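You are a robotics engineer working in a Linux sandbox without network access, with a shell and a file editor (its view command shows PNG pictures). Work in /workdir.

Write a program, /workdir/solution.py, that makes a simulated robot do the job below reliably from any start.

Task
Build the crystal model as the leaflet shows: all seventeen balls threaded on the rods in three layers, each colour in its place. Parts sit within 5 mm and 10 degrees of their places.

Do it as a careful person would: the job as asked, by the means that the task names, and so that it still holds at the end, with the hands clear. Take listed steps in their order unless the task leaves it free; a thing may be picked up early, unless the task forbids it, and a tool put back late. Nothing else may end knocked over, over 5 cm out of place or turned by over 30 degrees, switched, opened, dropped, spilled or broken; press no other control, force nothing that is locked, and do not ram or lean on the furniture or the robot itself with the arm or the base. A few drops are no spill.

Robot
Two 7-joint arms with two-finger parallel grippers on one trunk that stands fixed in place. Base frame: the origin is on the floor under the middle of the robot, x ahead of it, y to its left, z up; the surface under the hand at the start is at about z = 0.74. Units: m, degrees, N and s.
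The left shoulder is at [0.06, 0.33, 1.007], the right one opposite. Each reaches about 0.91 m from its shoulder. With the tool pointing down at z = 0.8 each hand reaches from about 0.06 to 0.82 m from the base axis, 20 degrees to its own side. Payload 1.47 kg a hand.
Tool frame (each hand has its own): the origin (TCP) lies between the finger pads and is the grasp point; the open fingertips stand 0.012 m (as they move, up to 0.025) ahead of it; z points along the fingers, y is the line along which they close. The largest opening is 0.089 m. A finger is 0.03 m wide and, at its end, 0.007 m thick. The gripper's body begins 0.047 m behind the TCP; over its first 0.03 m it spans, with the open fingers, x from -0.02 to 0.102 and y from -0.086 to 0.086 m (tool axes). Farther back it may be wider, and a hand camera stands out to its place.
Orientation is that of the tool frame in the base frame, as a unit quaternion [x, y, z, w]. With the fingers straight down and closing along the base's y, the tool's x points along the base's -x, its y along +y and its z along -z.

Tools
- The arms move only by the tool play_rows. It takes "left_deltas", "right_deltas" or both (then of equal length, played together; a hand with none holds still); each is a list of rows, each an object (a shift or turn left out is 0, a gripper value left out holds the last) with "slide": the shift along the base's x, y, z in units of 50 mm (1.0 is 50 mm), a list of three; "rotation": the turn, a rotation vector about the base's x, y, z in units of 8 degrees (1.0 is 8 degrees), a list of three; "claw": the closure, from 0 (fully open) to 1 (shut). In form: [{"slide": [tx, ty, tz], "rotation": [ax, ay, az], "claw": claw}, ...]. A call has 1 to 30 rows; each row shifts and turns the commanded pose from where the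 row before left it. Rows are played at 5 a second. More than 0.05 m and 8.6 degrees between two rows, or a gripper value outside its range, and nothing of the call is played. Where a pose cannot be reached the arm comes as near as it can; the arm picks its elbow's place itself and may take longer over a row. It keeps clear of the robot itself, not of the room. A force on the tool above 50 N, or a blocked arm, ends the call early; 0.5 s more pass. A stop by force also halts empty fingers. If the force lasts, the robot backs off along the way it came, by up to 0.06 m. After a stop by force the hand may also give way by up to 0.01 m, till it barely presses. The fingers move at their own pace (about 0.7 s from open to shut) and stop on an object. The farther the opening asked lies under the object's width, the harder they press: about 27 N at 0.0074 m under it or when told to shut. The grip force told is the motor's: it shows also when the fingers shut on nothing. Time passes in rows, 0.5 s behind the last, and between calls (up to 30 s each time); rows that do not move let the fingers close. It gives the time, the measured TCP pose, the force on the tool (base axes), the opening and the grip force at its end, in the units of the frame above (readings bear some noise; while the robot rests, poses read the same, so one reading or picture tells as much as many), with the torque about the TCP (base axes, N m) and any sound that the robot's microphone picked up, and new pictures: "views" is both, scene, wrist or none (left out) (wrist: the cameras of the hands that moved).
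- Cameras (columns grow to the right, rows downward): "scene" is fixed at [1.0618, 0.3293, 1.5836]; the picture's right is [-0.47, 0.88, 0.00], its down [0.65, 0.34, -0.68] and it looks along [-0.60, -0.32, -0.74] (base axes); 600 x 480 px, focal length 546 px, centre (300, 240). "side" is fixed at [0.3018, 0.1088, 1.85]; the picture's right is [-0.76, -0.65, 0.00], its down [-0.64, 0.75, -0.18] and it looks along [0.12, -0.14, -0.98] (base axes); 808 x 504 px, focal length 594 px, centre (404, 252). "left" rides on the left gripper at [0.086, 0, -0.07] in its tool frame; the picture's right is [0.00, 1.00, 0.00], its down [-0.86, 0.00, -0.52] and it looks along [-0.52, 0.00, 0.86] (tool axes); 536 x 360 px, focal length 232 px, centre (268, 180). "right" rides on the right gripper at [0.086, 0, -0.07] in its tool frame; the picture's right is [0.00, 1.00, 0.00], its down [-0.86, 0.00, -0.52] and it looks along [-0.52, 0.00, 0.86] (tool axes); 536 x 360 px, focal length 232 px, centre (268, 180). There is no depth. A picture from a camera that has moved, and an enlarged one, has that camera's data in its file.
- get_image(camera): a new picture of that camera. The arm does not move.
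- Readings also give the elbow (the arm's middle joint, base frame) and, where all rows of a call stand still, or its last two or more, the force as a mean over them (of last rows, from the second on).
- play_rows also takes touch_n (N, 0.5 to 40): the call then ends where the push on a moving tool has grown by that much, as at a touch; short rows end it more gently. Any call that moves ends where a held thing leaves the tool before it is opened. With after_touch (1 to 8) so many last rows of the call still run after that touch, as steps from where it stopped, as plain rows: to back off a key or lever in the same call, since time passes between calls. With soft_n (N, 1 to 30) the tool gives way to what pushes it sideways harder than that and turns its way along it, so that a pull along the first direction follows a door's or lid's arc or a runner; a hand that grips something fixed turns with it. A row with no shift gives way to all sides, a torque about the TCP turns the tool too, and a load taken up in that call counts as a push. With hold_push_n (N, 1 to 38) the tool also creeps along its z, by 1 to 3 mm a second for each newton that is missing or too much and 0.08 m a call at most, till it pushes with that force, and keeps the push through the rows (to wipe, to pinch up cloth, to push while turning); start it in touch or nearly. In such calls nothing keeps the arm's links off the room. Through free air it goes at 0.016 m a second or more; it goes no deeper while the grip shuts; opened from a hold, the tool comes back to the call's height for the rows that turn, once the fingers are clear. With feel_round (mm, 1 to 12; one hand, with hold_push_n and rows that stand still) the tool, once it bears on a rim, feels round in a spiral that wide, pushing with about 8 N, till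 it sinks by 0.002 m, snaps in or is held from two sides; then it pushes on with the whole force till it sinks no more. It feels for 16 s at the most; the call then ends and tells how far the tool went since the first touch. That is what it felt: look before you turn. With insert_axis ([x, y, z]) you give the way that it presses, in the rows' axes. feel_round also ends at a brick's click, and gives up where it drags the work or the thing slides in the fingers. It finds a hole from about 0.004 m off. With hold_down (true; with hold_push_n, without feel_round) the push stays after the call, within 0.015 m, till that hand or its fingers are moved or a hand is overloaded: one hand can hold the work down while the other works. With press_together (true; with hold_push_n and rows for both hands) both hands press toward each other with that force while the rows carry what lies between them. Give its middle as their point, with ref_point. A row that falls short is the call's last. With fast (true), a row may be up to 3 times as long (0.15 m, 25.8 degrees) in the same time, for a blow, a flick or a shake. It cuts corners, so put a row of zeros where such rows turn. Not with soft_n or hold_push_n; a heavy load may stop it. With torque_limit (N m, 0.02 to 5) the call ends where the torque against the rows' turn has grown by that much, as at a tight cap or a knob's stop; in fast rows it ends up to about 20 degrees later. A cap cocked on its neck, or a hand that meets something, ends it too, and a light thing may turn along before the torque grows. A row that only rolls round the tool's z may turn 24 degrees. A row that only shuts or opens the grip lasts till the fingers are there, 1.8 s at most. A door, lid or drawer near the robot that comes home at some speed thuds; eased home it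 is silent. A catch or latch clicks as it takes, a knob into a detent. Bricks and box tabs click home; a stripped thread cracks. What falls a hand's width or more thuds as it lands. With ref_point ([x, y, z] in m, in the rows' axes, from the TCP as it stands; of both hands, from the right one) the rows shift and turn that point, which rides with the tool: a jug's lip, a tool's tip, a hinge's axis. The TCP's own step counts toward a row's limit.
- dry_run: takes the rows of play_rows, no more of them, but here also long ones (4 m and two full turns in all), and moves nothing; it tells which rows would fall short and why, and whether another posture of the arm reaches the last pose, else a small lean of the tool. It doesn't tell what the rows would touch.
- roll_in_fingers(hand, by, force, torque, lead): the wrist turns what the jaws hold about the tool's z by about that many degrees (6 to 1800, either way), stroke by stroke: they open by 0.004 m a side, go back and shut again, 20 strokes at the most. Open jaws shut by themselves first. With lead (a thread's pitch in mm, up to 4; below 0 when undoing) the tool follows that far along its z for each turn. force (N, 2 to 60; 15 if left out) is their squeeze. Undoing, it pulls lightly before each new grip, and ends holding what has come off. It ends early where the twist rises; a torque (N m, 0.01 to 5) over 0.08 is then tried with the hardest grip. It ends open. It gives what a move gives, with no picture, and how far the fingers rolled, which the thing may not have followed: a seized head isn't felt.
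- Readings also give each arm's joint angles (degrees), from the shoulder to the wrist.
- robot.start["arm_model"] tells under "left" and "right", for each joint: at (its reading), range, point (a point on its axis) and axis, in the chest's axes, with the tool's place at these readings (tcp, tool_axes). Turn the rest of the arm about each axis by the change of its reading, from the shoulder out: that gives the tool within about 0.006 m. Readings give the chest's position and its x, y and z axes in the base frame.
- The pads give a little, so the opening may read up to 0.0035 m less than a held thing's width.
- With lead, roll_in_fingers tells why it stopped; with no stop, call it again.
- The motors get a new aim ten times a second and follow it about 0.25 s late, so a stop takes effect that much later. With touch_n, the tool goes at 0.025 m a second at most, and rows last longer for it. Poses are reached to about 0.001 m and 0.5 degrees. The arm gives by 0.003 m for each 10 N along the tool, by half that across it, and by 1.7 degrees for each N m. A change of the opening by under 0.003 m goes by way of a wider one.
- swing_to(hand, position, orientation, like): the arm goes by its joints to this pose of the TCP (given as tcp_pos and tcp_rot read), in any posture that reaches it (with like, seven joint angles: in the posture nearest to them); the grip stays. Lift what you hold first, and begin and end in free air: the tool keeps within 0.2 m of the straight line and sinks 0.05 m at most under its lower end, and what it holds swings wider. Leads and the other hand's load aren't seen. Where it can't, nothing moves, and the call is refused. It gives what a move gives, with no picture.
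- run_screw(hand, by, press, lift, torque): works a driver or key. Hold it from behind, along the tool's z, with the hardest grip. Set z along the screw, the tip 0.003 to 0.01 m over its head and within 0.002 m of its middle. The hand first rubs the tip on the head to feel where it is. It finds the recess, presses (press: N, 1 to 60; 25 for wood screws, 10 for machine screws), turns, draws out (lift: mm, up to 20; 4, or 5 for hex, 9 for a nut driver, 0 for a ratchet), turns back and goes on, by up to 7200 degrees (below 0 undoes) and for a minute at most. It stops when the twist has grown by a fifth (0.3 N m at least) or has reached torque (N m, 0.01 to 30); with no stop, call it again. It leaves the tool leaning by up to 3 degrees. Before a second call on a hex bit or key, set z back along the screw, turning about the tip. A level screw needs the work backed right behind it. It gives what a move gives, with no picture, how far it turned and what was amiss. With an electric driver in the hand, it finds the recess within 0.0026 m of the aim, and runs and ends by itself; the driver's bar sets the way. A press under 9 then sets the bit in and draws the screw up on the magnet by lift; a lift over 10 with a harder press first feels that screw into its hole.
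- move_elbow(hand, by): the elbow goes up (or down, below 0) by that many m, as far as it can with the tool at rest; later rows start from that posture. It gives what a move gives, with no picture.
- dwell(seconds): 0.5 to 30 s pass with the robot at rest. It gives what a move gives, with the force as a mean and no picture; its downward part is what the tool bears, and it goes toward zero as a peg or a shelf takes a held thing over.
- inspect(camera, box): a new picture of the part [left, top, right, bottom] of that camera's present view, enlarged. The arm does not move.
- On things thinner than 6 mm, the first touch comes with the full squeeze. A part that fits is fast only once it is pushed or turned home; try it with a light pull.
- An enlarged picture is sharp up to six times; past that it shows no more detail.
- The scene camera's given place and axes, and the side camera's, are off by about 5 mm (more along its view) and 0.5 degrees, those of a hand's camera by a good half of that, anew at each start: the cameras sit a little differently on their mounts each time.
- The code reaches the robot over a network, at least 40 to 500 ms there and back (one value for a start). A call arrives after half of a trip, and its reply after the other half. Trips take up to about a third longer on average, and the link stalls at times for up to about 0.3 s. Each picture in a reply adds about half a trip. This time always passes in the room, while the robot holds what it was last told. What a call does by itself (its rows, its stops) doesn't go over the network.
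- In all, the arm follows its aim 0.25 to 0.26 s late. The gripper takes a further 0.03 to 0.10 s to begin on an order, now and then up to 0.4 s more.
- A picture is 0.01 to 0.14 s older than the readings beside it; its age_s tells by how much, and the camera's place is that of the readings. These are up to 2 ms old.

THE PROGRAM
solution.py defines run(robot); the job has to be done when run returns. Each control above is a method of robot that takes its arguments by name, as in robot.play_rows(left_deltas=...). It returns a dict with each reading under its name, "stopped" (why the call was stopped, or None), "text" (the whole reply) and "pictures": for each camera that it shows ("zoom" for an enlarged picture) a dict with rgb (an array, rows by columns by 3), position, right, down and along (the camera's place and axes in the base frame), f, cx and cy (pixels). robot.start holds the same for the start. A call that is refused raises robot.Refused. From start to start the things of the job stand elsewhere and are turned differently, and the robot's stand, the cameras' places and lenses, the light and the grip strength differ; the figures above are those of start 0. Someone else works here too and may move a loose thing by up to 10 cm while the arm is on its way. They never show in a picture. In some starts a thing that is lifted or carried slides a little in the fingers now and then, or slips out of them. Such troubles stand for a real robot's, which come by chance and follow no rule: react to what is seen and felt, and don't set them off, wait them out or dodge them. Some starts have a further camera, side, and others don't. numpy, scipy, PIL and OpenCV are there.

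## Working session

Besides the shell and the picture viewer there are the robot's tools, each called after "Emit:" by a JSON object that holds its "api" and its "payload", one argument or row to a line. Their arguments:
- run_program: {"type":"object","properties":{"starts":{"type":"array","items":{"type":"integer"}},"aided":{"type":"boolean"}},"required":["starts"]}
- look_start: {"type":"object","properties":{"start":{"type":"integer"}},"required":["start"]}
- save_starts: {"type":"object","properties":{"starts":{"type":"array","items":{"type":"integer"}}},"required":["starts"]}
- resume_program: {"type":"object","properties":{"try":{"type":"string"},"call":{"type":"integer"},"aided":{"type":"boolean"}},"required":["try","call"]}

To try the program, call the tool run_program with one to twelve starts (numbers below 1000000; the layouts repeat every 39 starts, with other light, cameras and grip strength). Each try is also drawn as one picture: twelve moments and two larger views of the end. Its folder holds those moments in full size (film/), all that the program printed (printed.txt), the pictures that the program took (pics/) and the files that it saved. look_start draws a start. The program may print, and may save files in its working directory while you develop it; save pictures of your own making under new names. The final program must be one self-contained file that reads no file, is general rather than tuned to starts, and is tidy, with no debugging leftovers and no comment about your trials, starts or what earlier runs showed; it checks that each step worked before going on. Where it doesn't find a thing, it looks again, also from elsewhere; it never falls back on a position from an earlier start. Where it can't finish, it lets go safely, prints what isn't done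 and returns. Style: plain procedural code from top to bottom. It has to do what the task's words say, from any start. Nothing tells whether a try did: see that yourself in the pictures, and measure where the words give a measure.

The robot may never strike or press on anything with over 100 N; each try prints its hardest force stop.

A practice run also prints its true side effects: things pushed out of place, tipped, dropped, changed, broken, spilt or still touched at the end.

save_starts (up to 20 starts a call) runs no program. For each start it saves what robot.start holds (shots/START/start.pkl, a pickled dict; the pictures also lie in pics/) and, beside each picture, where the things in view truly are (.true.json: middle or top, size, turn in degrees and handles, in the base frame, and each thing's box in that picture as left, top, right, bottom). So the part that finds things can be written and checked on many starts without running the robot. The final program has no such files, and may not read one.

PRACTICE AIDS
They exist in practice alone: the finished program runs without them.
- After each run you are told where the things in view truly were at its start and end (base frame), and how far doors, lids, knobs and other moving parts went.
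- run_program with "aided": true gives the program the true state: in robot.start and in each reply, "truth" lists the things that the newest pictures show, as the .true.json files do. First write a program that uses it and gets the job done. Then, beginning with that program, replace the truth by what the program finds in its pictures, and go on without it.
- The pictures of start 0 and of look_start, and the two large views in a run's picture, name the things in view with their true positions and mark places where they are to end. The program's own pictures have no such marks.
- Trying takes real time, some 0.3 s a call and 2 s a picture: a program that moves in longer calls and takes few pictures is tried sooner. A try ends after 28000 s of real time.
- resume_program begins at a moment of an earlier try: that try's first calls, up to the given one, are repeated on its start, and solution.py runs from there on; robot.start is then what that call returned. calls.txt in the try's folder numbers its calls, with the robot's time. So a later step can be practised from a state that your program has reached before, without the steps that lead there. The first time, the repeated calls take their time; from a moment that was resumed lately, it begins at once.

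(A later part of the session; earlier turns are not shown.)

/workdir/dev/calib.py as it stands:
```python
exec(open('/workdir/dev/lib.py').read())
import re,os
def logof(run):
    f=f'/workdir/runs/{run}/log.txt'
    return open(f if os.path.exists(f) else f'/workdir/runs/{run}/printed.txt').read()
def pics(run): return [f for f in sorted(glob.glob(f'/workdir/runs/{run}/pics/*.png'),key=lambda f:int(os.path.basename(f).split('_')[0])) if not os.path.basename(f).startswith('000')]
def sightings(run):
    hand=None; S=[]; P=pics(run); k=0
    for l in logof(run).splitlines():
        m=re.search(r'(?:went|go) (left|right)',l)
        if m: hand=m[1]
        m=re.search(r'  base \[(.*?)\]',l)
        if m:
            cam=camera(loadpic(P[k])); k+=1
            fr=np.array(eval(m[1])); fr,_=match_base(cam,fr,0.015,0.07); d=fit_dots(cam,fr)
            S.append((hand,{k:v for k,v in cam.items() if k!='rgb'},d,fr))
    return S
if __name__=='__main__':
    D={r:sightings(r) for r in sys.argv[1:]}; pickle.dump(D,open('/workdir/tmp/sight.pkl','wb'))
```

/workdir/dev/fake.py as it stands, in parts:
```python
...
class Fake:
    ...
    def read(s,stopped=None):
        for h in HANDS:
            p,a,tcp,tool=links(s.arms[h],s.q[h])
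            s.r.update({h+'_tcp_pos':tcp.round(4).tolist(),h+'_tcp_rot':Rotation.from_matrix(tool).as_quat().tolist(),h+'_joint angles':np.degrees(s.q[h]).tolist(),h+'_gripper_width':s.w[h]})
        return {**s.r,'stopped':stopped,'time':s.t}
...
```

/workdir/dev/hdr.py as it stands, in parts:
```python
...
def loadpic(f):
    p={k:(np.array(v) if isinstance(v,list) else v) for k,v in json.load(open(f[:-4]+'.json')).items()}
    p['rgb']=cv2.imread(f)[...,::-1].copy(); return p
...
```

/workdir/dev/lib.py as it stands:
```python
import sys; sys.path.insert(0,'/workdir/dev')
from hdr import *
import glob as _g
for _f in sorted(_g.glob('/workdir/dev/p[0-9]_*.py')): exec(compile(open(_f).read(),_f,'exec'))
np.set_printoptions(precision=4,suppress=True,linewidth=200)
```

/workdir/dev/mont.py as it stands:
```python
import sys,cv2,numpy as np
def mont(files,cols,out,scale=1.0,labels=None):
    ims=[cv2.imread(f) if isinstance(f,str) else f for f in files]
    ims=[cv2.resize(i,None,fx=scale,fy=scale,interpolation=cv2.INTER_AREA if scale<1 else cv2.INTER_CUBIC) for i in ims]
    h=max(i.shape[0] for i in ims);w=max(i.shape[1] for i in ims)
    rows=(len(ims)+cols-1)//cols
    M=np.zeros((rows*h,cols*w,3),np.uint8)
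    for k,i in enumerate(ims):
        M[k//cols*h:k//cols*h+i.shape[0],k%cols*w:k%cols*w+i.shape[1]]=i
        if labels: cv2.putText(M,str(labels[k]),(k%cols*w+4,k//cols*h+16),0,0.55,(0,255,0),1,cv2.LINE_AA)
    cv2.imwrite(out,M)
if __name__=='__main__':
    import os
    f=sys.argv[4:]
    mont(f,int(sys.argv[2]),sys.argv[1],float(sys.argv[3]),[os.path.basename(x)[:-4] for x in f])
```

Emit:
{"api": "run_program", "payload": {
  "starts": [40011,51234,60607,72350,81999,90417,104729,215443,330001,457013,608888,777777]
}}

```text
start 40011: the program ran to its end; ended at 463 s after 369 calls; force stops 0; side effects: none; picture: runs/015_start40011/film.png
truly, at the start (base frame, m): blue ball middle [0.521, -0.078, 0.768], turned 133.0 degrees; blue ball middle [0.647, 0.225, 0.767], turned -26.0 degrees; blue ball middle [0.754, 0.127, 0.76], turned 94.0 degrees; blue ball middle [0.754, 0.059, 0.76], turned 18.0 degrees; blue ball middle [0.569, 0.326, 0.767], turned -114.0 degrees; blue ball middle [0.606, -0.137, 0.767], turned -68.0 degrees; blue ball middle [0.372, 0.267, 0.759], turned -5.0 degrees; orange ball middle [0.501, -0.383, 0.759], turned -37.0 degrees; orange ball middle [0.655, 0.345, 0.767], turned -90.0 degrees; orange ball middle [0.725, 0.366, 0.759], turned -75.0 degrees; blue ball middle [0.62, -0.053, 0.767], turned 18.0 degrees; blue ball middle [0.408, -0.2, 0.759], turned -107.0 degrees; blue ball middle [0.562, -0.338, 0.759], turned -87.0 degrees; blue ball middle [0.408, 0.207, 0.759], turned 98.0 degrees; blue ball middle [0.597, 0.452, 0.759], turned 61.0 degrees; blue ball middle [0.346, 0.34, 0.759], turned 39.0 degrees
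truly, at the end (base frame, m): blue ball middle [0.58, 0.111, 0.783], turned 102.0 degrees; blue ball middle [0.616, 0.05, 0.783], turned -9.0 degrees; blue ball middle [0.58, 0.029, 0.783], turned 149.0 degrees; blue ball middle [0.58, 0.07, 0.783], turned -52.0 degrees; blue ball middle [0.616, 0.09, 0.846], turned -103.0 degrees; blue ball middle [0.544, 0.09, 0.783], turned -56.0 degrees; blue ball middle [0.616, 0.05, 0.846], turned -6.0 degrees; orange ball middle [0.556, 0.07, 0.815], turned -31.0 degrees; orange ball middle [0.592, 0.09, 0.815], turned -103.0 degrees; orange ball middle [0.592, 0.049, 0.815], turned -79.0 degrees; blue ball middle [0.616, 0.09, 0.783], turned 62.0 degrees; blue ball middle [0.58, 0.07, 0.846], turned -107.0 degrees; blue ball middle [0.545, 0.091, 0.846], turned -98.0 degrees; blue ball middle [0.58, 0.029, 0.846], turned -11.0 degrees; blue ball middle [0.58, 0.111, 0.846], turned -17.0 degrees; white ball middle [0.545, 0.049, 0.846], turned -59.0 degrees
All 17 balls were seen in their places.

start 51234: the program ran to its end; ended at 448 s after 333 calls; force stops 0; side effects: none; picture: runs/015_start51234/film.png
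truly, at the start (base frame, m): blue ball middle [0.589, -0.352, 0.759], turned 84.0 degrees; blue ball middle [0.561, 0.163, 0.768], turned 174.0 degrees; blue ball middle [0.752, -0.122, 0.76], turned -112.0 degrees; blue ball middle [0.423, 0.099, 0.759], turned 86.0 degrees; blue ball middle [0.435, 0.228, 0.759], turned -23.0 degrees; blue ball middle [0.431, -0.006, 0.759], turned -42.0 degrees; blue ball middle [0.687, 0.161, 0.767], turned -116.0 degrees; orange ball middle [0.549, -0.243, 0.767], turned 144.0 degrees; orange ball middle [0.763, 0.297, 0.759], turned 160.0 degrees; orange ball middle [0.515, 0.255, 0.767], turned -157.0 degrees; blue ball middle [0.288, -0.222, 0.76], turned -47.0 degrees; blue ball middle [0.514, -0.417, 0.76], turned -27.0 degrees; blue ball middle [0.646, -0.235, 0.767], turned -117.0 degrees; blue ball middle [0.609, 0.24, 0.767], turned -64.0 degrees; blue ball middle [0.519, 0.419, 0.759], turned -110.0 degrees; blue ball middle [0.689, 0.086, 0.767], turned 174.0 degrees
truly, at the end (base frame, m): blue ball middle [0.58, 0.061, 0.846], turned 80.0 degrees; blue ball middle [0.615, 0.041, 0.783], turned 161.0 degrees; blue ball middle [0.58, 0.02, 0.846], turned -169.0 degrees; blue ball middle [0.58, -0.021, 0.783], turned 162.0 degrees; blue ball middle [0.616, 0.041, 0.846], turned -32.0 degrees; blue ball middle [0.58, 0.061, 0.783], turned -79.0 degrees; blue ball middle [0.615, -0.001, 0.783], turned -130.0 degrees; orange ball middle [0.556, 0.02, 0.815], turned 178.0 degrees; orange ball middle [0.592, 0.0, 0.815], turned 167.0 degrees; orange ball middle [0.592, 0.041, 0.815], turned -168.0 degrees; blue ball middle [0.58, -0.021, 0.846], turned 34.0 degrees; blue ball middle [0.544, 0.041, 0.846], turned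 -38.0 degrees; blue ball middle [0.544, 0.041, 0.783], turned -105.0 degrees; blue ball middle [0.544, 0.0, 0.783], turned -35.0 degrees; blue ball middle [0.616, 0.0, 0.846], turned -104.0 degrees; blue ball middle [0.58, 0.02, 0.783], turned 166.0 degrees
All 17 balls were seen in their places.

start 60607: the program ran to its end; ended at 493 s after 354 calls; force stops 0; side effects: none; picture: runs/015_start60607/film.png
truly, at the start (base frame, m): blue ball middle [0.404, -0.217, 0.759], turned 141.0 degrees; blue ball middle [0.608, 0.166, 0.767], turned -45.0 degrees; blue ball middle [0.598, -0.238, 0.767], turned 129.0 degrees; blue ball middle [0.463, 0.253, 0.759], turned 178.0 degrees; blue ball middle [0.751, 0.314, 0.759], turned 94.0 degrees; blue ball middle [0.473, -0.201, 0.759], turned 103.0 degrees; blue ball middle [0.705, 0.055, 0.767], turned -90.0 degrees; orange ball middle [0.468, 0.018, 0.759], turned -78.0 degrees; orange ball middle [0.725, 0.188, 0.768], turned -54.0 degrees; orange ball middle [0.742, -0.02, 0.767], turned -99.0 degrees; blue ball middle [0.615, -0.337, 0.767], turned -101.0 degrees; blue ball middle [0.728, -0.451, 0.759], turned 78.0 degrees; blue ball middle [0.778, -0.342, 0.759], turned -99.0 degrees; blue ball middle [0.675, 0.321, 0.759], turned -102.0 degrees; blue ball middle [0.439, -0.131, 0.759], turned -98.0 degrees; blue ball middle [0.456, 0.116, 0.759], turned -119.0 degrees
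truly, at the end (base frame, m): blue ball middle [0.63, -0.121, 0.783], turned -122.0 degrees; blue ball middle [0.63, -0.08, 0.846], turned 12.0 degrees; blue ball middle [0.665, -0.059, 0.783], turned 123.0 degrees; blue ball middle [0.666, -0.1, 0.846], turned -146.0 degrees; blue ball middle [0.63, -0.121, 0.846], turned 69.0 degrees; blue ball middle [0.63, -0.039, 0.783], turned 78.0 degrees; blue ball middle [0.63, -0.08, 0.783], turned -85.0 degrees; orange ball middle [0.642, -0.1, 0.815], turned -67.0 degrees; orange ball middle [0.606, -0.08, 0.815], turned -130.0 degrees; orange ball middle [0.642, -0.059, 0.815], turned -125.0 degrees; blue ball middle [0.594, -0.059, 0.783], turned -157.0 degrees; blue ball middle [0.594, -0.059, 0.846], turned 68.0 degrees; blue ball middle [0.595, -0.101, 0.783], turned -67.0 degrees; blue ball middle [0.63, -0.039, 0.846], turned -99.0 degrees; blue ball middle [0.666, -0.1, 0.783], turned -13.0 degrees; blue ball middle [0.666, -0.059, 0.846], turned -146.0 degrees
All 17 balls were seen in their places.

start 72350: the program ran to its end; ended at 679 s after 462 calls; force stops 0; side effects: none; picture: runs/015_start72350/film.png
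truly, at the start (base frame, m): blue ball middle [0.482, -0.055, 0.759], turned -107.0 degrees; blue ball middle [0.598, 0.259, 0.767], turned -117.0 degrees; blue ball middle [0.777, -0.012, 0.76], turned 29.0 degrees; blue ball middle [0.747, -0.084, 0.767], turned 138.0 degrees; blue ball middle [0.428, 0.206, 0.759], turned -80.0 degrees; blue ball middle [0.724, -0.255, 0.767], turned 75.0 degrees; blue ball middle [0.803, 0.129, 0.76], turned -18.0 degrees; orange ball middle [0.381, -0.279, 0.759], turned 46.0 degrees; orange ball middle [0.725, 0.333, 0.759], turned 138.0 degrees; orange ball middle [0.768, 0.258, 0.759], turned -178.0 degrees; blue ball middle [0.621, -0.396, 0.759], turned 87.0 degrees; blue ball middle [0.74, -0.322, 0.767], turned 43.0 degrees; blue ball middle [0.74, -0.171, 0.767], turned -123.0 degrees; blue ball middle [0.575, 0.086, 0.767], turned -20.0 degrees; blue ball middle [0.484, -0.12, 0.759], turned 97.0 degrees; blue ball middle [0.612, 0.376, 0.759], turned -149.0 degrees
truly, at the end (base frame, m): blue ball middle [0.666, -0.05, 0.783], turned -105.0 degrees; blue ball middle [0.63, 0.011, 0.846], turned -165.0 degrees; blue ball middle [0.594, -0.009, 0.847], turned 9.0 degrees; blue ball middle [0.63, -0.071, 0.846], turned 143.0 degrees; blue ball middle [0.594, -0.05, 0.783], turned -56.0 degrees; blue ball middle [0.63, 0.011, 0.783], turned -98.0 degrees; blue ball middle [0.666, -0.051, 0.846], turned 64.0 degrees; orange ball middle [0.642, -0.051, 0.815], turned 54.0 degrees; orange ball middle [0.642, -0.009, 0.815], turned 150.0 degrees; orange ball middle [0.606, -0.03, 0.815], turned 24.0 degrees; blue ball middle [0.63, -0.03, 0.846], turned 76.0 degrees; blue ball middle [0.594, -0.009, 0.783], turned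 -28.0 degrees; blue ball middle [0.666, -0.009, 0.783], turned -136.0 degrees; blue ball middle [0.63, -0.03, 0.783], turned -12.0 degrees; blue ball middle [0.63, -0.071, 0.783], turned 146.0 degrees; blue ball middle [0.666, -0.01, 0.846], turned -166.0 degrees
All 17 balls were seen in their places.

start 81999: the program ran to its end; ended at 594 s after 398 calls; force stops 0; side effects: none; picture: runs/015_start81999/film.png
truly, at the start (base frame, m): blue ball middle [0.376, -0.307, 0.759], turned 164.0 degrees; blue ball middle [0.698, 0.102, 0.767], turned -149.0 degrees; blue ball middle [0.73, -0.032, 0.76], turned -92.0 degrees; blue ball middle [0.331, 0.246, 0.759], turned 149.0 degrees; blue ball middle [0.728, 0.289, 0.759], turned -137.0 degrees; blue ball middle [0.558, -0.223, 0.767], turned 88.0 degrees; blue ball middle [0.428, 0.137, 0.759], turned 38.0 degrees; orange ball middle [0.534, -0.43, 0.759], turned -36.0 degrees; orange ball middle [0.672, 0.359, 0.759], turned 103.0 degrees; orange ball middle [0.438, 0.241, 0.759], turned 170.0 degrees; blue ball middle [0.375, -0.091, 0.759], turned -110.0 degrees; blue ball middle [0.479, -0.268, 0.767], turned 130.0 degrees; blue ball middle [0.735, -0.227, 0.76], turned -48.0 degrees; blue ball middle [0.533, 0.241, 0.767], turned 119.0 degrees; blue ball middle [0.628, 0.209, 0.767], turned 33.0 degrees; blue ball middle [0.413, -0.186, 0.759], turned 6.0 degrees
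truly, at the end (base frame, m): blue ball middle [0.545, -0.009, 0.783], turned -144.0 degrees; blue ball middle [0.616, -0.01, 0.783], turned -170.0 degrees; blue ball middle [0.58, -0.071, 0.846], turned 11.0 degrees; blue ball middle [0.545, -0.05, 0.783], turned 131.0 degrees; blue ball middle [0.58, 0.011, 0.846], turned -176.0 degrees; blue ball middle [0.616, -0.05, 0.783], turned 83.0 degrees; blue ball middle [0.616, -0.009, 0.846], turned 34.0 degrees; orange ball middle [0.556, -0.03, 0.815], turned -31.0 degrees; orange ball middle [0.592, -0.05, 0.815], turned 103.0 degrees; orange ball middle [0.592, -0.009, 0.815], turned -179.0 degrees; blue ball middle [0.58, 0.011, 0.783], turned 98.0 degrees; blue ball middle [0.545, -0.009, 0.847], turned -39.0 degrees; blue ball middle [0.58, -0.03, 0.846], turned 125.0 degrees; blue ball middle [0.616, -0.05, 0.846], turned 12.0 degrees; blue ball middle [0.58, -0.071, 0.783], turned 92.0 degrees; white ball middle [0.545, -0.051, 0.846], turned 143.0 degrees
All 17 balls were seen in their places.

start 90417: the program ran to its end; ended at 502 s after 380 calls; force stops 0; side effects: none; picture: runs/015_start90417/film.png
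truly, at the start (base frame, m): blue ball middle [0.478, -0.372, 0.759], turned -176.0 degrees; blue ball middle [0.577, 0.378, 0.759], turned -170.0 degrees; blue ball middle [0.68, -0.251, 0.767], turned -1.0 degrees; blue ball middle [0.4, 0.24, 0.759], turned -47.0 degrees; blue ball middle [0.734, 0.034, 0.76], turned 106.0 degrees; blue ball middle [0.376, -0.199, 0.759], turned 25.0 degrees; blue ball middle [0.478, 0.439, 0.76], turned 38.0 degrees; orange ball middle [0.463, -0.285, 0.767], turned -81.0 degrees; orange ball middle [0.386, 0.35, 0.759], turned 109.0 degrees; orange ball middle [0.597, 0.249, 0.767], turned 50.0 degrees; blue ball middle [0.425, -0.01, 0.759], turned 174.0 degrees; blue ball middle [0.61, -0.27, 0.767], turned 11.0 degrees; blue ball middle [0.437, -0.113, 0.759], turned 51.0 degrees; blue ball middle [0.396, 0.132, 0.759], turned -142.0 degrees; blue ball middle [0.591, 0.175, 0.767], turned -111.0 degrees; blue ball middle [0.82, 0.287, 0.759], turned -126.0 degrees
truly, at the end (base frame, m): blue ball middle [0.616, 0.041, 0.846], turned 103.0 degrees; blue ball middle [0.58, -0.021, 0.846], turned 167.0 degrees; blue ball middle [0.545, 0.041, 0.783], turned 59.0 degrees; blue ball middle [0.545, -0.001, 0.783], turned -3.0 degrees; blue ball middle [0.544, 0.041, 0.846], turned -172.0 degrees; blue ball middle [0.58, 0.061, 0.783], turned 16.0 degrees; blue ball middle [0.616, 0.0, 0.846], turned -102.0 degrees; orange ball middle [0.556, 0.02, 0.815], turned -121.0 degrees; orange ball middle [0.592, 0.0, 0.815], turned 96.0 degrees; orange ball middle [0.592, 0.041, 0.815], turned 57.0 degrees; blue ball middle [0.58, 0.02, 0.783], turned -151.0 degrees; blue ball middle [0.58, 0.02, 0.846], turned 5.0 degrees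; blue ball middle [0.58, -0.021, 0.783], turned 126.0 degrees; blue ball middle [0.615, 0.0, 0.783], turned -152.0 degrees; blue ball middle [0.615, 0.04, 0.783], turned -122.0 degrees; blue ball middle [0.58, 0.061, 0.846], turned -155.0 degrees
All 17 balls were seen in their places.

start 104729: the program ran to its end; ended at 569 s after 375 calls; force stops 0; side effects: none; picture: runs/015_start104729/film.png
truly, at the start (base frame, m): blue ball middle [0.432, -0.103, 0.759], turned -71.0 degrees; blue ball middle [0.495, 0.376, 0.767], turned -54.0 degrees; blue ball middle [0.651, -0.234, 0.767], turned 41.0 degrees; blue ball middle [0.727, 0.357, 0.759], turned 105.0 degrees; blue ball middle [0.505, 0.275, 0.767], turned -90.0 degrees; blue ball middle [0.497, -0.295, 0.76], turned 174.0 degrees; blue ball middle [0.628, 0.339, 0.767], turned -108.0 degrees; orange ball middle [0.737, 0.005, 0.76], turned 82.0 degrees; orange ball middle [0.74, 0.182, 0.759], turned 93.0 degrees; orange ball middle [0.591, 0.458, 0.759], turned -143.0 degrees; blue ball middle [0.428, 0.101, 0.759], turned -155.0 degrees; blue ball middle [0.313, -0.136, 0.759], turned 40.0 degrees; blue ball middle [0.598, -0.051, 0.767], turned 136.0 degrees; blue ball middle [0.58, 0.228, 0.767], turned -123.0 degrees; blue ball middle [0.43, 0.22, 0.759], turned 136.0 degrees; blue ball middle [0.371, 0.338, 0.759], turned -22.0 degrees
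truly, at the end (base frame, m): blue ball middle [0.544, 0.091, 0.846], turned -76.0 degrees; blue ball middle [0.545, 0.049, 0.783], turned -77.0 degrees; blue ball middle [0.58, 0.111, 0.846], turned -5.0 degrees; blue ball middle [0.616, 0.091, 0.846], turned 95.0 degrees; blue ball middle [0.58, 0.111, 0.783], turned -146.0 degrees; blue ball middle [0.616, 0.05, 0.846], turned -78.0 degrees; blue ball middle [0.544, 0.091, 0.783], turned 149.0 degrees; orange ball middle [0.592, 0.091, 0.815], turned -162.0 degrees; orange ball middle [0.556, 0.07, 0.815], turned 127.0 degrees; orange ball middle [0.592, 0.05, 0.815], turned -146.0 degrees; blue ball middle [0.615, 0.05, 0.783], turned -148.0 degrees; blue ball middle [0.58, 0.029, 0.846], turned 111.0 degrees; blue ball middle [0.616, 0.091, 0.783], turned -149.0 degrees; blue ball middle [0.58, 0.07, 0.783], turned -117.0 degrees; blue ball middle [0.58, 0.029, 0.783], turned -166.0 degrees; blue ball middle [0.58, 0.07, 0.846], turned -30.0 degrees
All 17 balls were seen in their places.

start 215443: the program ran to its end; ended at 609 s after 395 calls; force stops 0; side effects: none; picture: runs/015_start215443/film.png
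truly, at the start (base frame, m): blue ball middle [0.373, -0.189, 0.759], turned 127.0 degrees; blue ball middle [0.379, -0.017, 0.759], turned -135.0 degrees; blue ball middle [0.689, -0.38, 0.767], turned -13.0 degrees; blue ball middle [0.543, 0.218, 0.767], turned 58.0 degrees; blue ball middle [0.382, -0.1, 0.759], turned -124.0 degrees; blue ball middle [0.494, -0.376, 0.767], turned 121.0 degrees; blue ball middle [0.538, 0.062, 0.767], turned -89.0 degrees; orange ball middle [0.424, -0.309, 0.759], turned 95.0 degrees; orange ball middle [0.45, 0.302, 0.759], turned 180.0 degrees; orange ball middle [0.588, 0.306, 0.759], turned 12.0 degrees; blue ball middle [0.481, -0.193, 0.767], turned 98.0 degrees; blue ball middle [0.697, -0.124, 0.767], turned -177.0 degrees; blue ball middle [0.73, -0.214, 0.76], turned 127.0 degrees; blue ball middle [0.729, 0.205, 0.759], turned -73.0 degrees; blue ball middle [0.479, 0.144, 0.767], turned 38.0 degrees; blue ball middle [0.716, 0.117, 0.759], turned -126.0 degrees
truly, at the end (base frame, m): blue ball middle [0.58, -0.121, 0.783], turned -37.0 degrees; blue ball middle [0.58, -0.121, 0.846], turned 15.0 degrees; blue ball middle [0.616, -0.1, 0.846], turned -12.0 degrees; blue ball middle [0.544, -0.059, 0.783], turned -81.0 degrees; blue ball middle [0.58, -0.039, 0.783], turned 61.0 degrees; blue ball middle [0.616, -0.059, 0.783], turned -76.0 degrees; orange ball middle [0.592, -0.059, 0.815], turned 107.0 degrees; orange ball middle [0.592, -0.101, 0.815], turned 30.0 degrees; orange ball middle [0.556, -0.08, 0.815], turned 4.0 degrees; blue ball middle [0.616, -0.1, 0.783], turned 9.0 degrees; blue ball middle [0.58, -0.08, 0.783], turned -176.0 degrees; blue ball middle [0.544, -0.059, 0.846], turned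 -86.0 degrees; blue ball middle [0.58, -0.039, 0.846], turned -141.0 degrees; blue ball middle [0.58, -0.08, 0.846], turned 46.0 degrees; blue ball middle [0.616, -0.059, 0.846], turned -146.0 degrees; white ball middle [0.544, -0.101, 0.846], turned -35.0 degrees
All 17 balls were seen in their places.

start 330001: the program ran to its end; ended at 564 s after 341 calls; force stops 0; side effects: none; picture: runs/015_start330001/film.png
truly, at the start (base frame, m): blue ball middle [0.422, -0.021, 0.759], turned 78.0 degrees; blue ball middle [0.488, 0.046, 0.767], turned -87.0 degrees; blue ball middle [0.424, -0.115, 0.759], turned -108.0 degrees; blue ball middle [0.688, 0.201, 0.759], turned 92.0 degrees; blue ball middle [0.569, 0.187, 0.759], turned -121.0 degrees; blue ball middle [0.574, -0.429, 0.767], turned -177.0 degrees; blue ball middle [0.544, 0.043, 0.767], turned 1.0 degrees; orange ball middle [0.644, -0.557, 0.759], turned -44.0 degrees; orange ball middle [0.386, 0.058, 0.759], turned -26.0 degrees; orange ball middle [0.72, 0.0, 0.759], turned 81.0 degrees; blue ball middle [0.493, -0.481, 0.767], turned -57.0 degrees; blue ball middle [0.538, -0.32, 0.767], turned -36.0 degrees; blue ball middle [0.403, -0.276, 0.759], turned -117.0 degrees; blue ball middle [0.719, -0.172, 0.759], turned 116.0 degrees; blue ball middle [0.636, 0.085, 0.767], turned -136.0 degrees; blue ball middle [0.747, 0.132, 0.759], turned 78.0 degrees
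truly, at the end (base frame, m): blue ball middle [0.544, -0.2, 0.783], turned 102.0 degrees; blue ball middle [0.58, -0.18, 0.846], turned 9.0 degrees; blue ball middle [0.616, -0.2, 0.783], turned -97.0 degrees; blue ball middle [0.544, -0.159, 0.846], turned 132.0 degrees; blue ball middle [0.58, -0.139, 0.846], turned -118.0 degrees; blue ball middle [0.544, -0.159, 0.783], turned -146.0 degrees; blue ball middle [0.58, -0.221, 0.783], turned 100.0 degrees; orange ball middle [0.592, -0.201, 0.815], turned -57.0 degrees; orange ball middle [0.556, -0.18, 0.815], turned -79.0 degrees; orange ball middle [0.592, -0.159, 0.815], turned 122.0 degrees; blue ball middle [0.58, -0.221, 0.846], turned -17.0 degrees; blue ball middle [0.615, -0.159, 0.783], turned -31.0 degrees; blue ball middle [0.58, -0.139, 0.783], turned -171.0 degrees; blue ball middle [0.58, -0.18, 0.783], turned 121.0 degrees; blue ball middle [0.616, -0.16, 0.846], turned -147.0 degrees; blue ball middle [0.616, -0.2, 0.846], turned 56.0 degrees
All 17 balls were seen in their places.

start 457013: the program ran to its end; ended at 725 s after 401 calls; force stops 0; side effects: none; picture: runs/015_start457013/film.png
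truly, at the start (base frame, m): blue ball middle [0.357, -0.199, 0.759], turned -148.0 degrees; blue ball middle [0.511, 0.423, 0.759], turned -39.0 degrees; blue ball middle [0.622, 0.16, 0.767], turned 75.0 degrees; blue ball middle [0.494, 0.206, 0.767], turned 58.0 degrees; blue ball middle [0.437, -0.069, 0.759], turned 87.0 degrees; blue ball middle [0.552, -0.25, 0.767], turned -177.0 degrees; blue ball middle [0.752, 0.172, 0.76], turned 164.0 degrees; orange ball middle [0.728, -0.06, 0.76], turned 87.0 degrees; orange ball middle [0.584, 0.412, 0.759], turned -138.0 degrees; orange ball middle [0.689, 0.48, 0.759], turned 148.0 degrees; blue ball middle [0.542, -0.336, 0.759], turned 87.0 degrees; blue ball middle [0.424, -0.283, 0.759], turned 3.0 degrees; blue ball middle [0.649, -0.304, 0.768], turned -149.0 degrees; blue ball middle [0.688, 0.245, 0.767], turned -106.0 degrees; blue ball middle [0.723, 0.034, 0.76], turned -118.0 degrees; blue ball middle [0.476, 0.301, 0.767], turned -79.0 degrees
truly, at the end (base frame, m): blue ball middle [0.58, 0.061, 0.846], turned -179.0 degrees; blue ball middle [0.616, 0.041, 0.846], turned -55.0 degrees; blue ball middle [0.616, 0.041, 0.783], turned 52.0 degrees; blue ball middle [0.58, -0.021, 0.783], turned -8.0 degrees; blue ball middle [0.58, 0.061, 0.783], turned 12.0 degrees; blue ball middle [0.544, 0.041, 0.783], turned -178.0 degrees; blue ball middle [0.616, 0.0, 0.783], turned -147.0 degrees; orange ball middle [0.556, 0.02, 0.815], turned 171.0 degrees; orange ball middle [0.592, 0.041, 0.815], turned -135.0 degrees; orange ball middle [0.592, 0.0, 0.815], turned 144.0 degrees; blue ball middle [0.544, 0.041, 0.846], turned 103.0 degrees; blue ball middle [0.58, -0.021, 0.846], turned 95.0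 degrees; blue ball middle [0.616, 0.0, 0.846], turned -139.0 degrees; blue ball middle [0.58, 0.02, 0.846], turned -99.0 degrees; blue ball middle [0.58, 0.02, 0.783], turned -69.0 degrees; white ball middle [0.544, -0.001, 0.846], turned 55.0 degrees
All 17 balls were seen in their places.

start 608888: the program ran to its end; ended at 544 s after 375 calls; force stops 0; side effects: none; picture: runs/015_start608888/film.png
truly, at the start (base frame, m): blue ball middle [0.383, 0.052, 0.759], turned -101.0 degrees; blue ball middle [0.559, 0.264, 0.767], turned 56.0 degrees; blue ball middle [0.788, -0.036, 0.76], turned -163.0 degrees; blue ball middle [0.902, 0.261, 0.759], turned -177.0 degrees; blue ball middle [0.374, 0.348, 0.759], turned 84.0 degrees; blue ball middle [0.444, -0.34, 0.759], turned -58.0 degrees; blue ball middle [0.642, -0.164, 0.767], turned -98.0 degrees; orange ball middle [0.636, -0.338, 0.759], turned 53.0 degrees; orange ball middle [0.656, 0.311, 0.767], turned -30.0 degrees; orange ball middle [0.705, 0.225, 0.767], turned -90.0 degrees; blue ball middle [0.441, -0.139, 0.759], turned 65.0 degrees; blue ball middle [0.374, 0.169, 0.759], turned -38.0 degrees; blue ball middle [0.728, -0.203, 0.767], turned 104.0 degrees; blue ball middle [0.449, 0.289, 0.759], turned -148.0 degrees; blue ball middle [0.518, 0.151, 0.767], turned -67.0 degrees; blue ball middle [0.769, 0.273, 0.759], turned -90.0 degrees
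truly, at the end (base frame, m): blue ball middle [0.63, 0.061, 0.783], turned -124.0 degrees; blue ball middle [0.666, -0.001, 0.783], turned 83.0 degrees; blue ball middle [0.63, -0.021, 0.846], turned -93.0 degrees; blue ball middle [0.594, 0.041, 0.846], turned 151.0 degrees; blue ball middle [0.666, 0.0, 0.846], turned 101.0 degrees; blue ball middle [0.63, 0.061, 0.846], turned -118.0 degrees; orange ball middle [0.642, 0.041, 0.815], turned 32.0 degrees; orange ball middle [0.606, 0.02, 0.815], turned -59.0 degrees; orange ball middle [0.642, -0.001, 0.815], turned -93.0 degrees; blue ball middle [0.594, 0.041, 0.783], turned 71.0 degrees; blue ball middle [0.63, 0.02, 0.846], turned -37.0 degrees; blue ball middle [0.595, -0.001, 0.783], turned -166.0 degrees; blue ball middle [0.666, 0.041, 0.846], turned -81.0 degrees; blue ball middle [0.665, 0.04, 0.783], turned -59.0 degrees; blue ball middle [0.63, -0.021, 0.783], turned -57.0 degrees; white ball middle [0.594, -0.001, 0.846], turned -105.0 degrees
All 17 balls were seen in their places.

start 777777: the program ran to its end; ended at 497 s after 368 calls; force stops 0; side effects: none; picture: runs/015_start777777/film.png
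truly, at the start (base frame, m): blue ball middle [0.331, 0.018, 0.759], turned 98.0 degrees; blue ball middle [0.652, 0.268, 0.767], turned -55.0 degrees; blue ball middle [0.717, -0.162, 0.759], turned -174.0 degrees; blue ball middle [0.698, 0.039, 0.767], turned 119.0 degrees; blue ball middle [0.356, 0.296, 0.759], turned 49.0 degrees; blue ball middle [0.668, -0.296, 0.767], turned 17.0 degrees; blue ball middle [0.75, -0.095, 0.76], turned 165.0 degrees; orange ball middle [0.519, -0.149, 0.767], turned 69.0 degrees; orange ball middle [0.74, 0.17, 0.76], turned -159.0 degrees; orange ball middle [0.476, 0.172, 0.767], turned -126.0 degrees; blue ball middle [0.593, -0.383, 0.759], turned 43.0 degrees; blue ball middle [0.375, -0.208, 0.759], turned -119.0 degrees; blue ball middle [0.399, -0.298, 0.759], turned -72.0 degrees; blue ball middle [0.564, 0.429, 0.759], turned 52.0 degrees; blue ball middle [0.55, 0.186, 0.767], turned -64.0 degrees; blue ball middle [0.39, -0.099, 0.759], turned -128.0 degrees
truly, at the end (base frame, m): blue ball middle [0.58, 0.061, 0.783], turned 80.0 degrees; blue ball middle [0.616, 0.0, 0.783], turned -59.0 degrees; blue ball middle [0.616, 0.041, 0.846], turned -164.0 degrees; blue ball middle [0.544, 0.041, 0.846], turned 38.0 degrees; blue ball middle [0.58, 0.061, 0.846], turned -46.0 degrees; blue ball middle [0.616, 0.0, 0.846], turned 170.0 degrees; orange ball middle [0.592, 0.041, 0.815], turned 79.0 degrees; orange ball middle [0.556, 0.02, 0.815], turned -37.0 degrees; orange ball middle [0.592, 0.0, 0.815], turned -98.0 degrees; blue ball middle [0.58, -0.021, 0.846], turned 165.0 degrees; blue ball middle [0.545, 0.041, 0.783], turned -103.0 degrees; blue ball middle [0.58, 0.02, 0.846], turned -35.0 degrees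; blue ball middle [0.58, -0.021, 0.783], turned -10.0 degrees; blue ball middle [0.616, 0.041, 0.783], turned -59.0 degrees; blue ball middle [0.545, -0.001, 0.783], turned -19.0 degrees; white ball middle [0.545, -0.001, 0.846], turned -5.0 degrees
All 17 balls were seen in their places.
```

```bash
cd /workdir && md5sum solution.py runs/015_start777777/solution.py && for r in runs/015_start*; do echo "$r dwell=$(grep -c dwell $r/calls.txt) left=$(grep -c 'left the tool' $r/calls.txt) side=$(ls $r/pics | grep -c 000_side.png)"; done; cut -d' ' -f4- runs/015_start72350/calls.txt | sort | uniq -c | sort -rn | head; python3 - <<'E'
exec(open('/workdir/dev/calib.py').read().split("if __name__")[0])
sys.path.insert(0,'dev')
from mont import mont
ims=[];lab=[]
for r in sorted(glob.glob('runs/015_start*')):
    run=os.path.basename(r); ims.append(pics(run)[-1]); lab.append(run.split('start')[1])
mont(ims,4,'tmp/last.png',0.62,lab)
E
```

```text
0636f70b584522c11380b0e07e7b1305  solution.py
0636f70b584522c11380b0e07e7b1305  runs/015_start777777/solution.py
runs/015_start104729 dwell=0 left=0 side=1
runs/015_start215443 dwell=0 left=0 side=1
runs/015_start330001 dwell=0 left=0 side=1
runs/015_start40011 dwell=0 left=0 side=1
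runs/015_start457013 dwell=0 left=0 side=1
runs/015_start51234 dwell=0 left=0 side=1
runs/015_start60607 dwell=0 left=0 side=1
runs/015_start608888 dwell=0 left=0 side=1
runs/015_start72350 dwell=2 left=0 side=1
runs/015_start777777 dwell=0 left=0 side=1
runs/015_start81999 dwell=0 left=0 side=1
runs/015_start90417 dwell=0 left=0 side=1
    307 play_rows
    107 inspect
     43 get_image
      3 swing_to
      2 dwell
```

View /workdir/tmp/last.png

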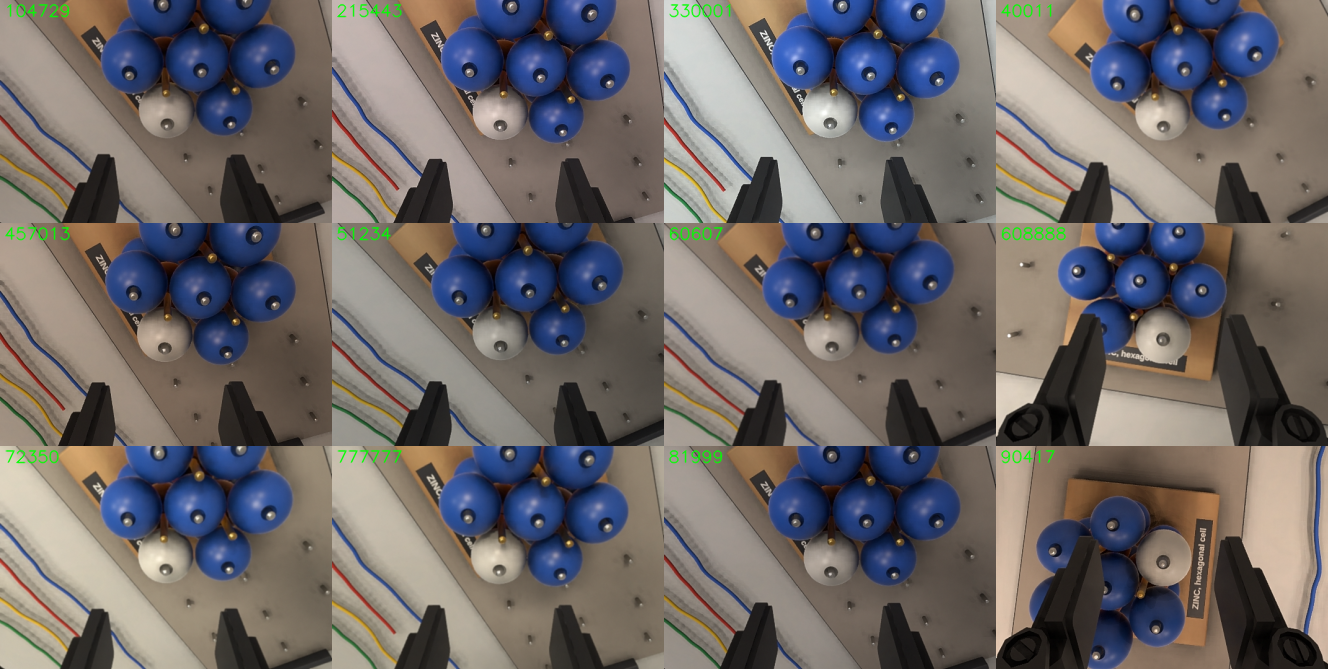

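```bash
cd /workdir && for r in runs/01[1-5]_start*; do [ -f $r/pics/000_side.png ] || echo -n "$r "; done; echo; grep -n -B4 -A4 dwell runs/015_start72350/calls.txt | tr '\n' ';'; python3 - <<'E'
exec(open('/workdir/dev/calib.py').read().split("if __name__")[0])
sys.path.insert(0,'dev')
from mont import mont
ims=[];lab=[]
for s in (40011,81999,215443,457013,608888,777777):
    run=f'015_start{s}'; Z=[f for f in pics(run) if 'zoom' in f][12:]
    seat=[]
    for f in Z:
        p=loadpic(f)
        if p['f']<560: seat.append(f)
    print(s,len(seat)); ims.append(seat[6]); lab.append(s)
D=[int(l.split()[0]) for l in open('runs/015_start72350/calls.txt') if 'dwell' in l]
for d in D:
    P=[f for f in pics('015_start72350') if abs(int(os.path.basename(f).split('_')[0])-d)<=4]; print(d,[os.path.basename(f) for f in P])
    for f in (P[0],[f for f in P if 'scene' in f][0],P[-1]):
        ims.append(cv2.resize(cv2.imread(f),(536,360))); lab.append('72350 '+os.path.basename(f))
mont(ims,3,'tmp/l1.png',0.75,lab)
E
```

```text
92-92 134.9 s play_rows;93-93 135.0 s inspect;94-94 137.9 s play_rows;95-95 139.2 s play_rows;96:96 144.8 s dwell;97-97 145.0 s get_image;98-98 145.7 s get_image;99-99 146.5 s get_image;100-100 147.1 s inspect;--;190-190 278.1 s play_rows;191-191 278.2 s inspect;192-192 282.0 s play_rows;193-193 283.2 s play_rows;194:194 288.8 s dwell;195-195 289.0 s get_image;196-196 289.4 s get_image;197-197 290.2 s get_image;198-198 290.8 s inspect;40011 16
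81999 16
215443 16
457013 17
608888 14
777777 16
96 ['093_zoom.png', '095_zoom.png']Traceback (most recent call last):
  File "<stdin>", line 15, in <module>
IndexError: list index out of range
```

View /workdir/tmp/l1.png

```text
The path /workdir/tmp/l1.png does not exist. Please provide a valid path.
```

```bash
cd /workdir && for r in shots/*/ runs/*/; do ls $r/pics 2>/dev/null | grep -q "side.png" || echo -n "$r "; done; echo; ls shots | wc -l; python3 - <<'E'
exec(open('/workdir/dev/calib.py').read().split("if __name__")[0])
sys.path.insert(0,'dev')
from mont import mont
ims=[];lab=[]
for s in (40011,81999,215443,457013,608888,777777):
    run=f'015_start{s}'; Z=[f for f in pics(run) if 'zoom' in f][12:]
    seat=[f for f in Z if loadpic(f)['f']<560]
    ims.append(seat[6]); lab.append(s)
P=pics('015_start72350'); print([os.path.basename(f) for f in P if 85<int(os.path.basename(f).split('_')[0])<110 or 185<int(os.path.basename(f).split('_')[0])<210])
mont(ims,3,'tmp/l1.png',0.75,lab)
E
```

```text
40
['093_zoom.png', '095_zoom.png', '101_zoom.png', '103_right.png', '106_right.png', '107_zoom.png', '193_zoom.png', '197_left.png', '198_zoom.png', '204_zoom.png', '206_zoom.png']
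```

View /workdir/tmp/l1.png

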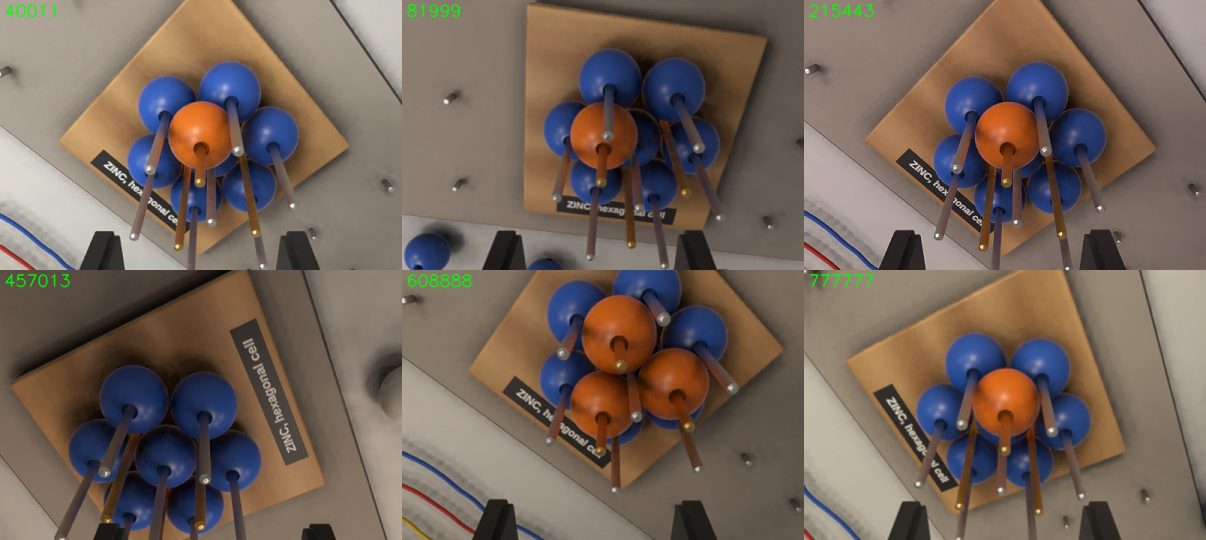

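```bash
cd /workdir && python3 - <<'E'
exec(open('/workdir/dev/calib.py').read().split("if __name__")[0])
sys.path.insert(0,'dev')
from mont import mont
ims=[];lab=[]
for s in (608888,777777):
    Z=[f for f in pics(f'015_start{s}') if 'zoom' in f][12:]
    ims.append([f for f in Z if loadpic(f)['f']<560][1]); lab.append(s)
for n in ('095_zoom','101_zoom','103_right','193_zoom','197_left','198_zoom'):
    ims.append(f'runs/015_start72350/pics/{n}.png'); lab.append('72350 '+n)
mont(ims,4,'tmp/l1.png',0.7,lab)
E
ls runs/015_start72350/pics | sed -n 38,62p | tr '\n' ' '; cat runs/015_start72350/printed.txt
```

```text
041_side.png 044_right.json 044_right.png 045_zoom.json 045_zoom.png 051_zoom.json 051_zoom.png 053_zoom.json 053_zoom.png 059_zoom.json 059_zoom.png 062_right.json 062_right.png 064_right.json 064_right.png 065_zoom.json 065_zoom.png 072_zoom.json 072_zoom.png 075_zoom.json 075_zoom.png 082_zoom.json 082_zoom.png 084_right.json 084_right.png All 17 balls were seen in their places.
```

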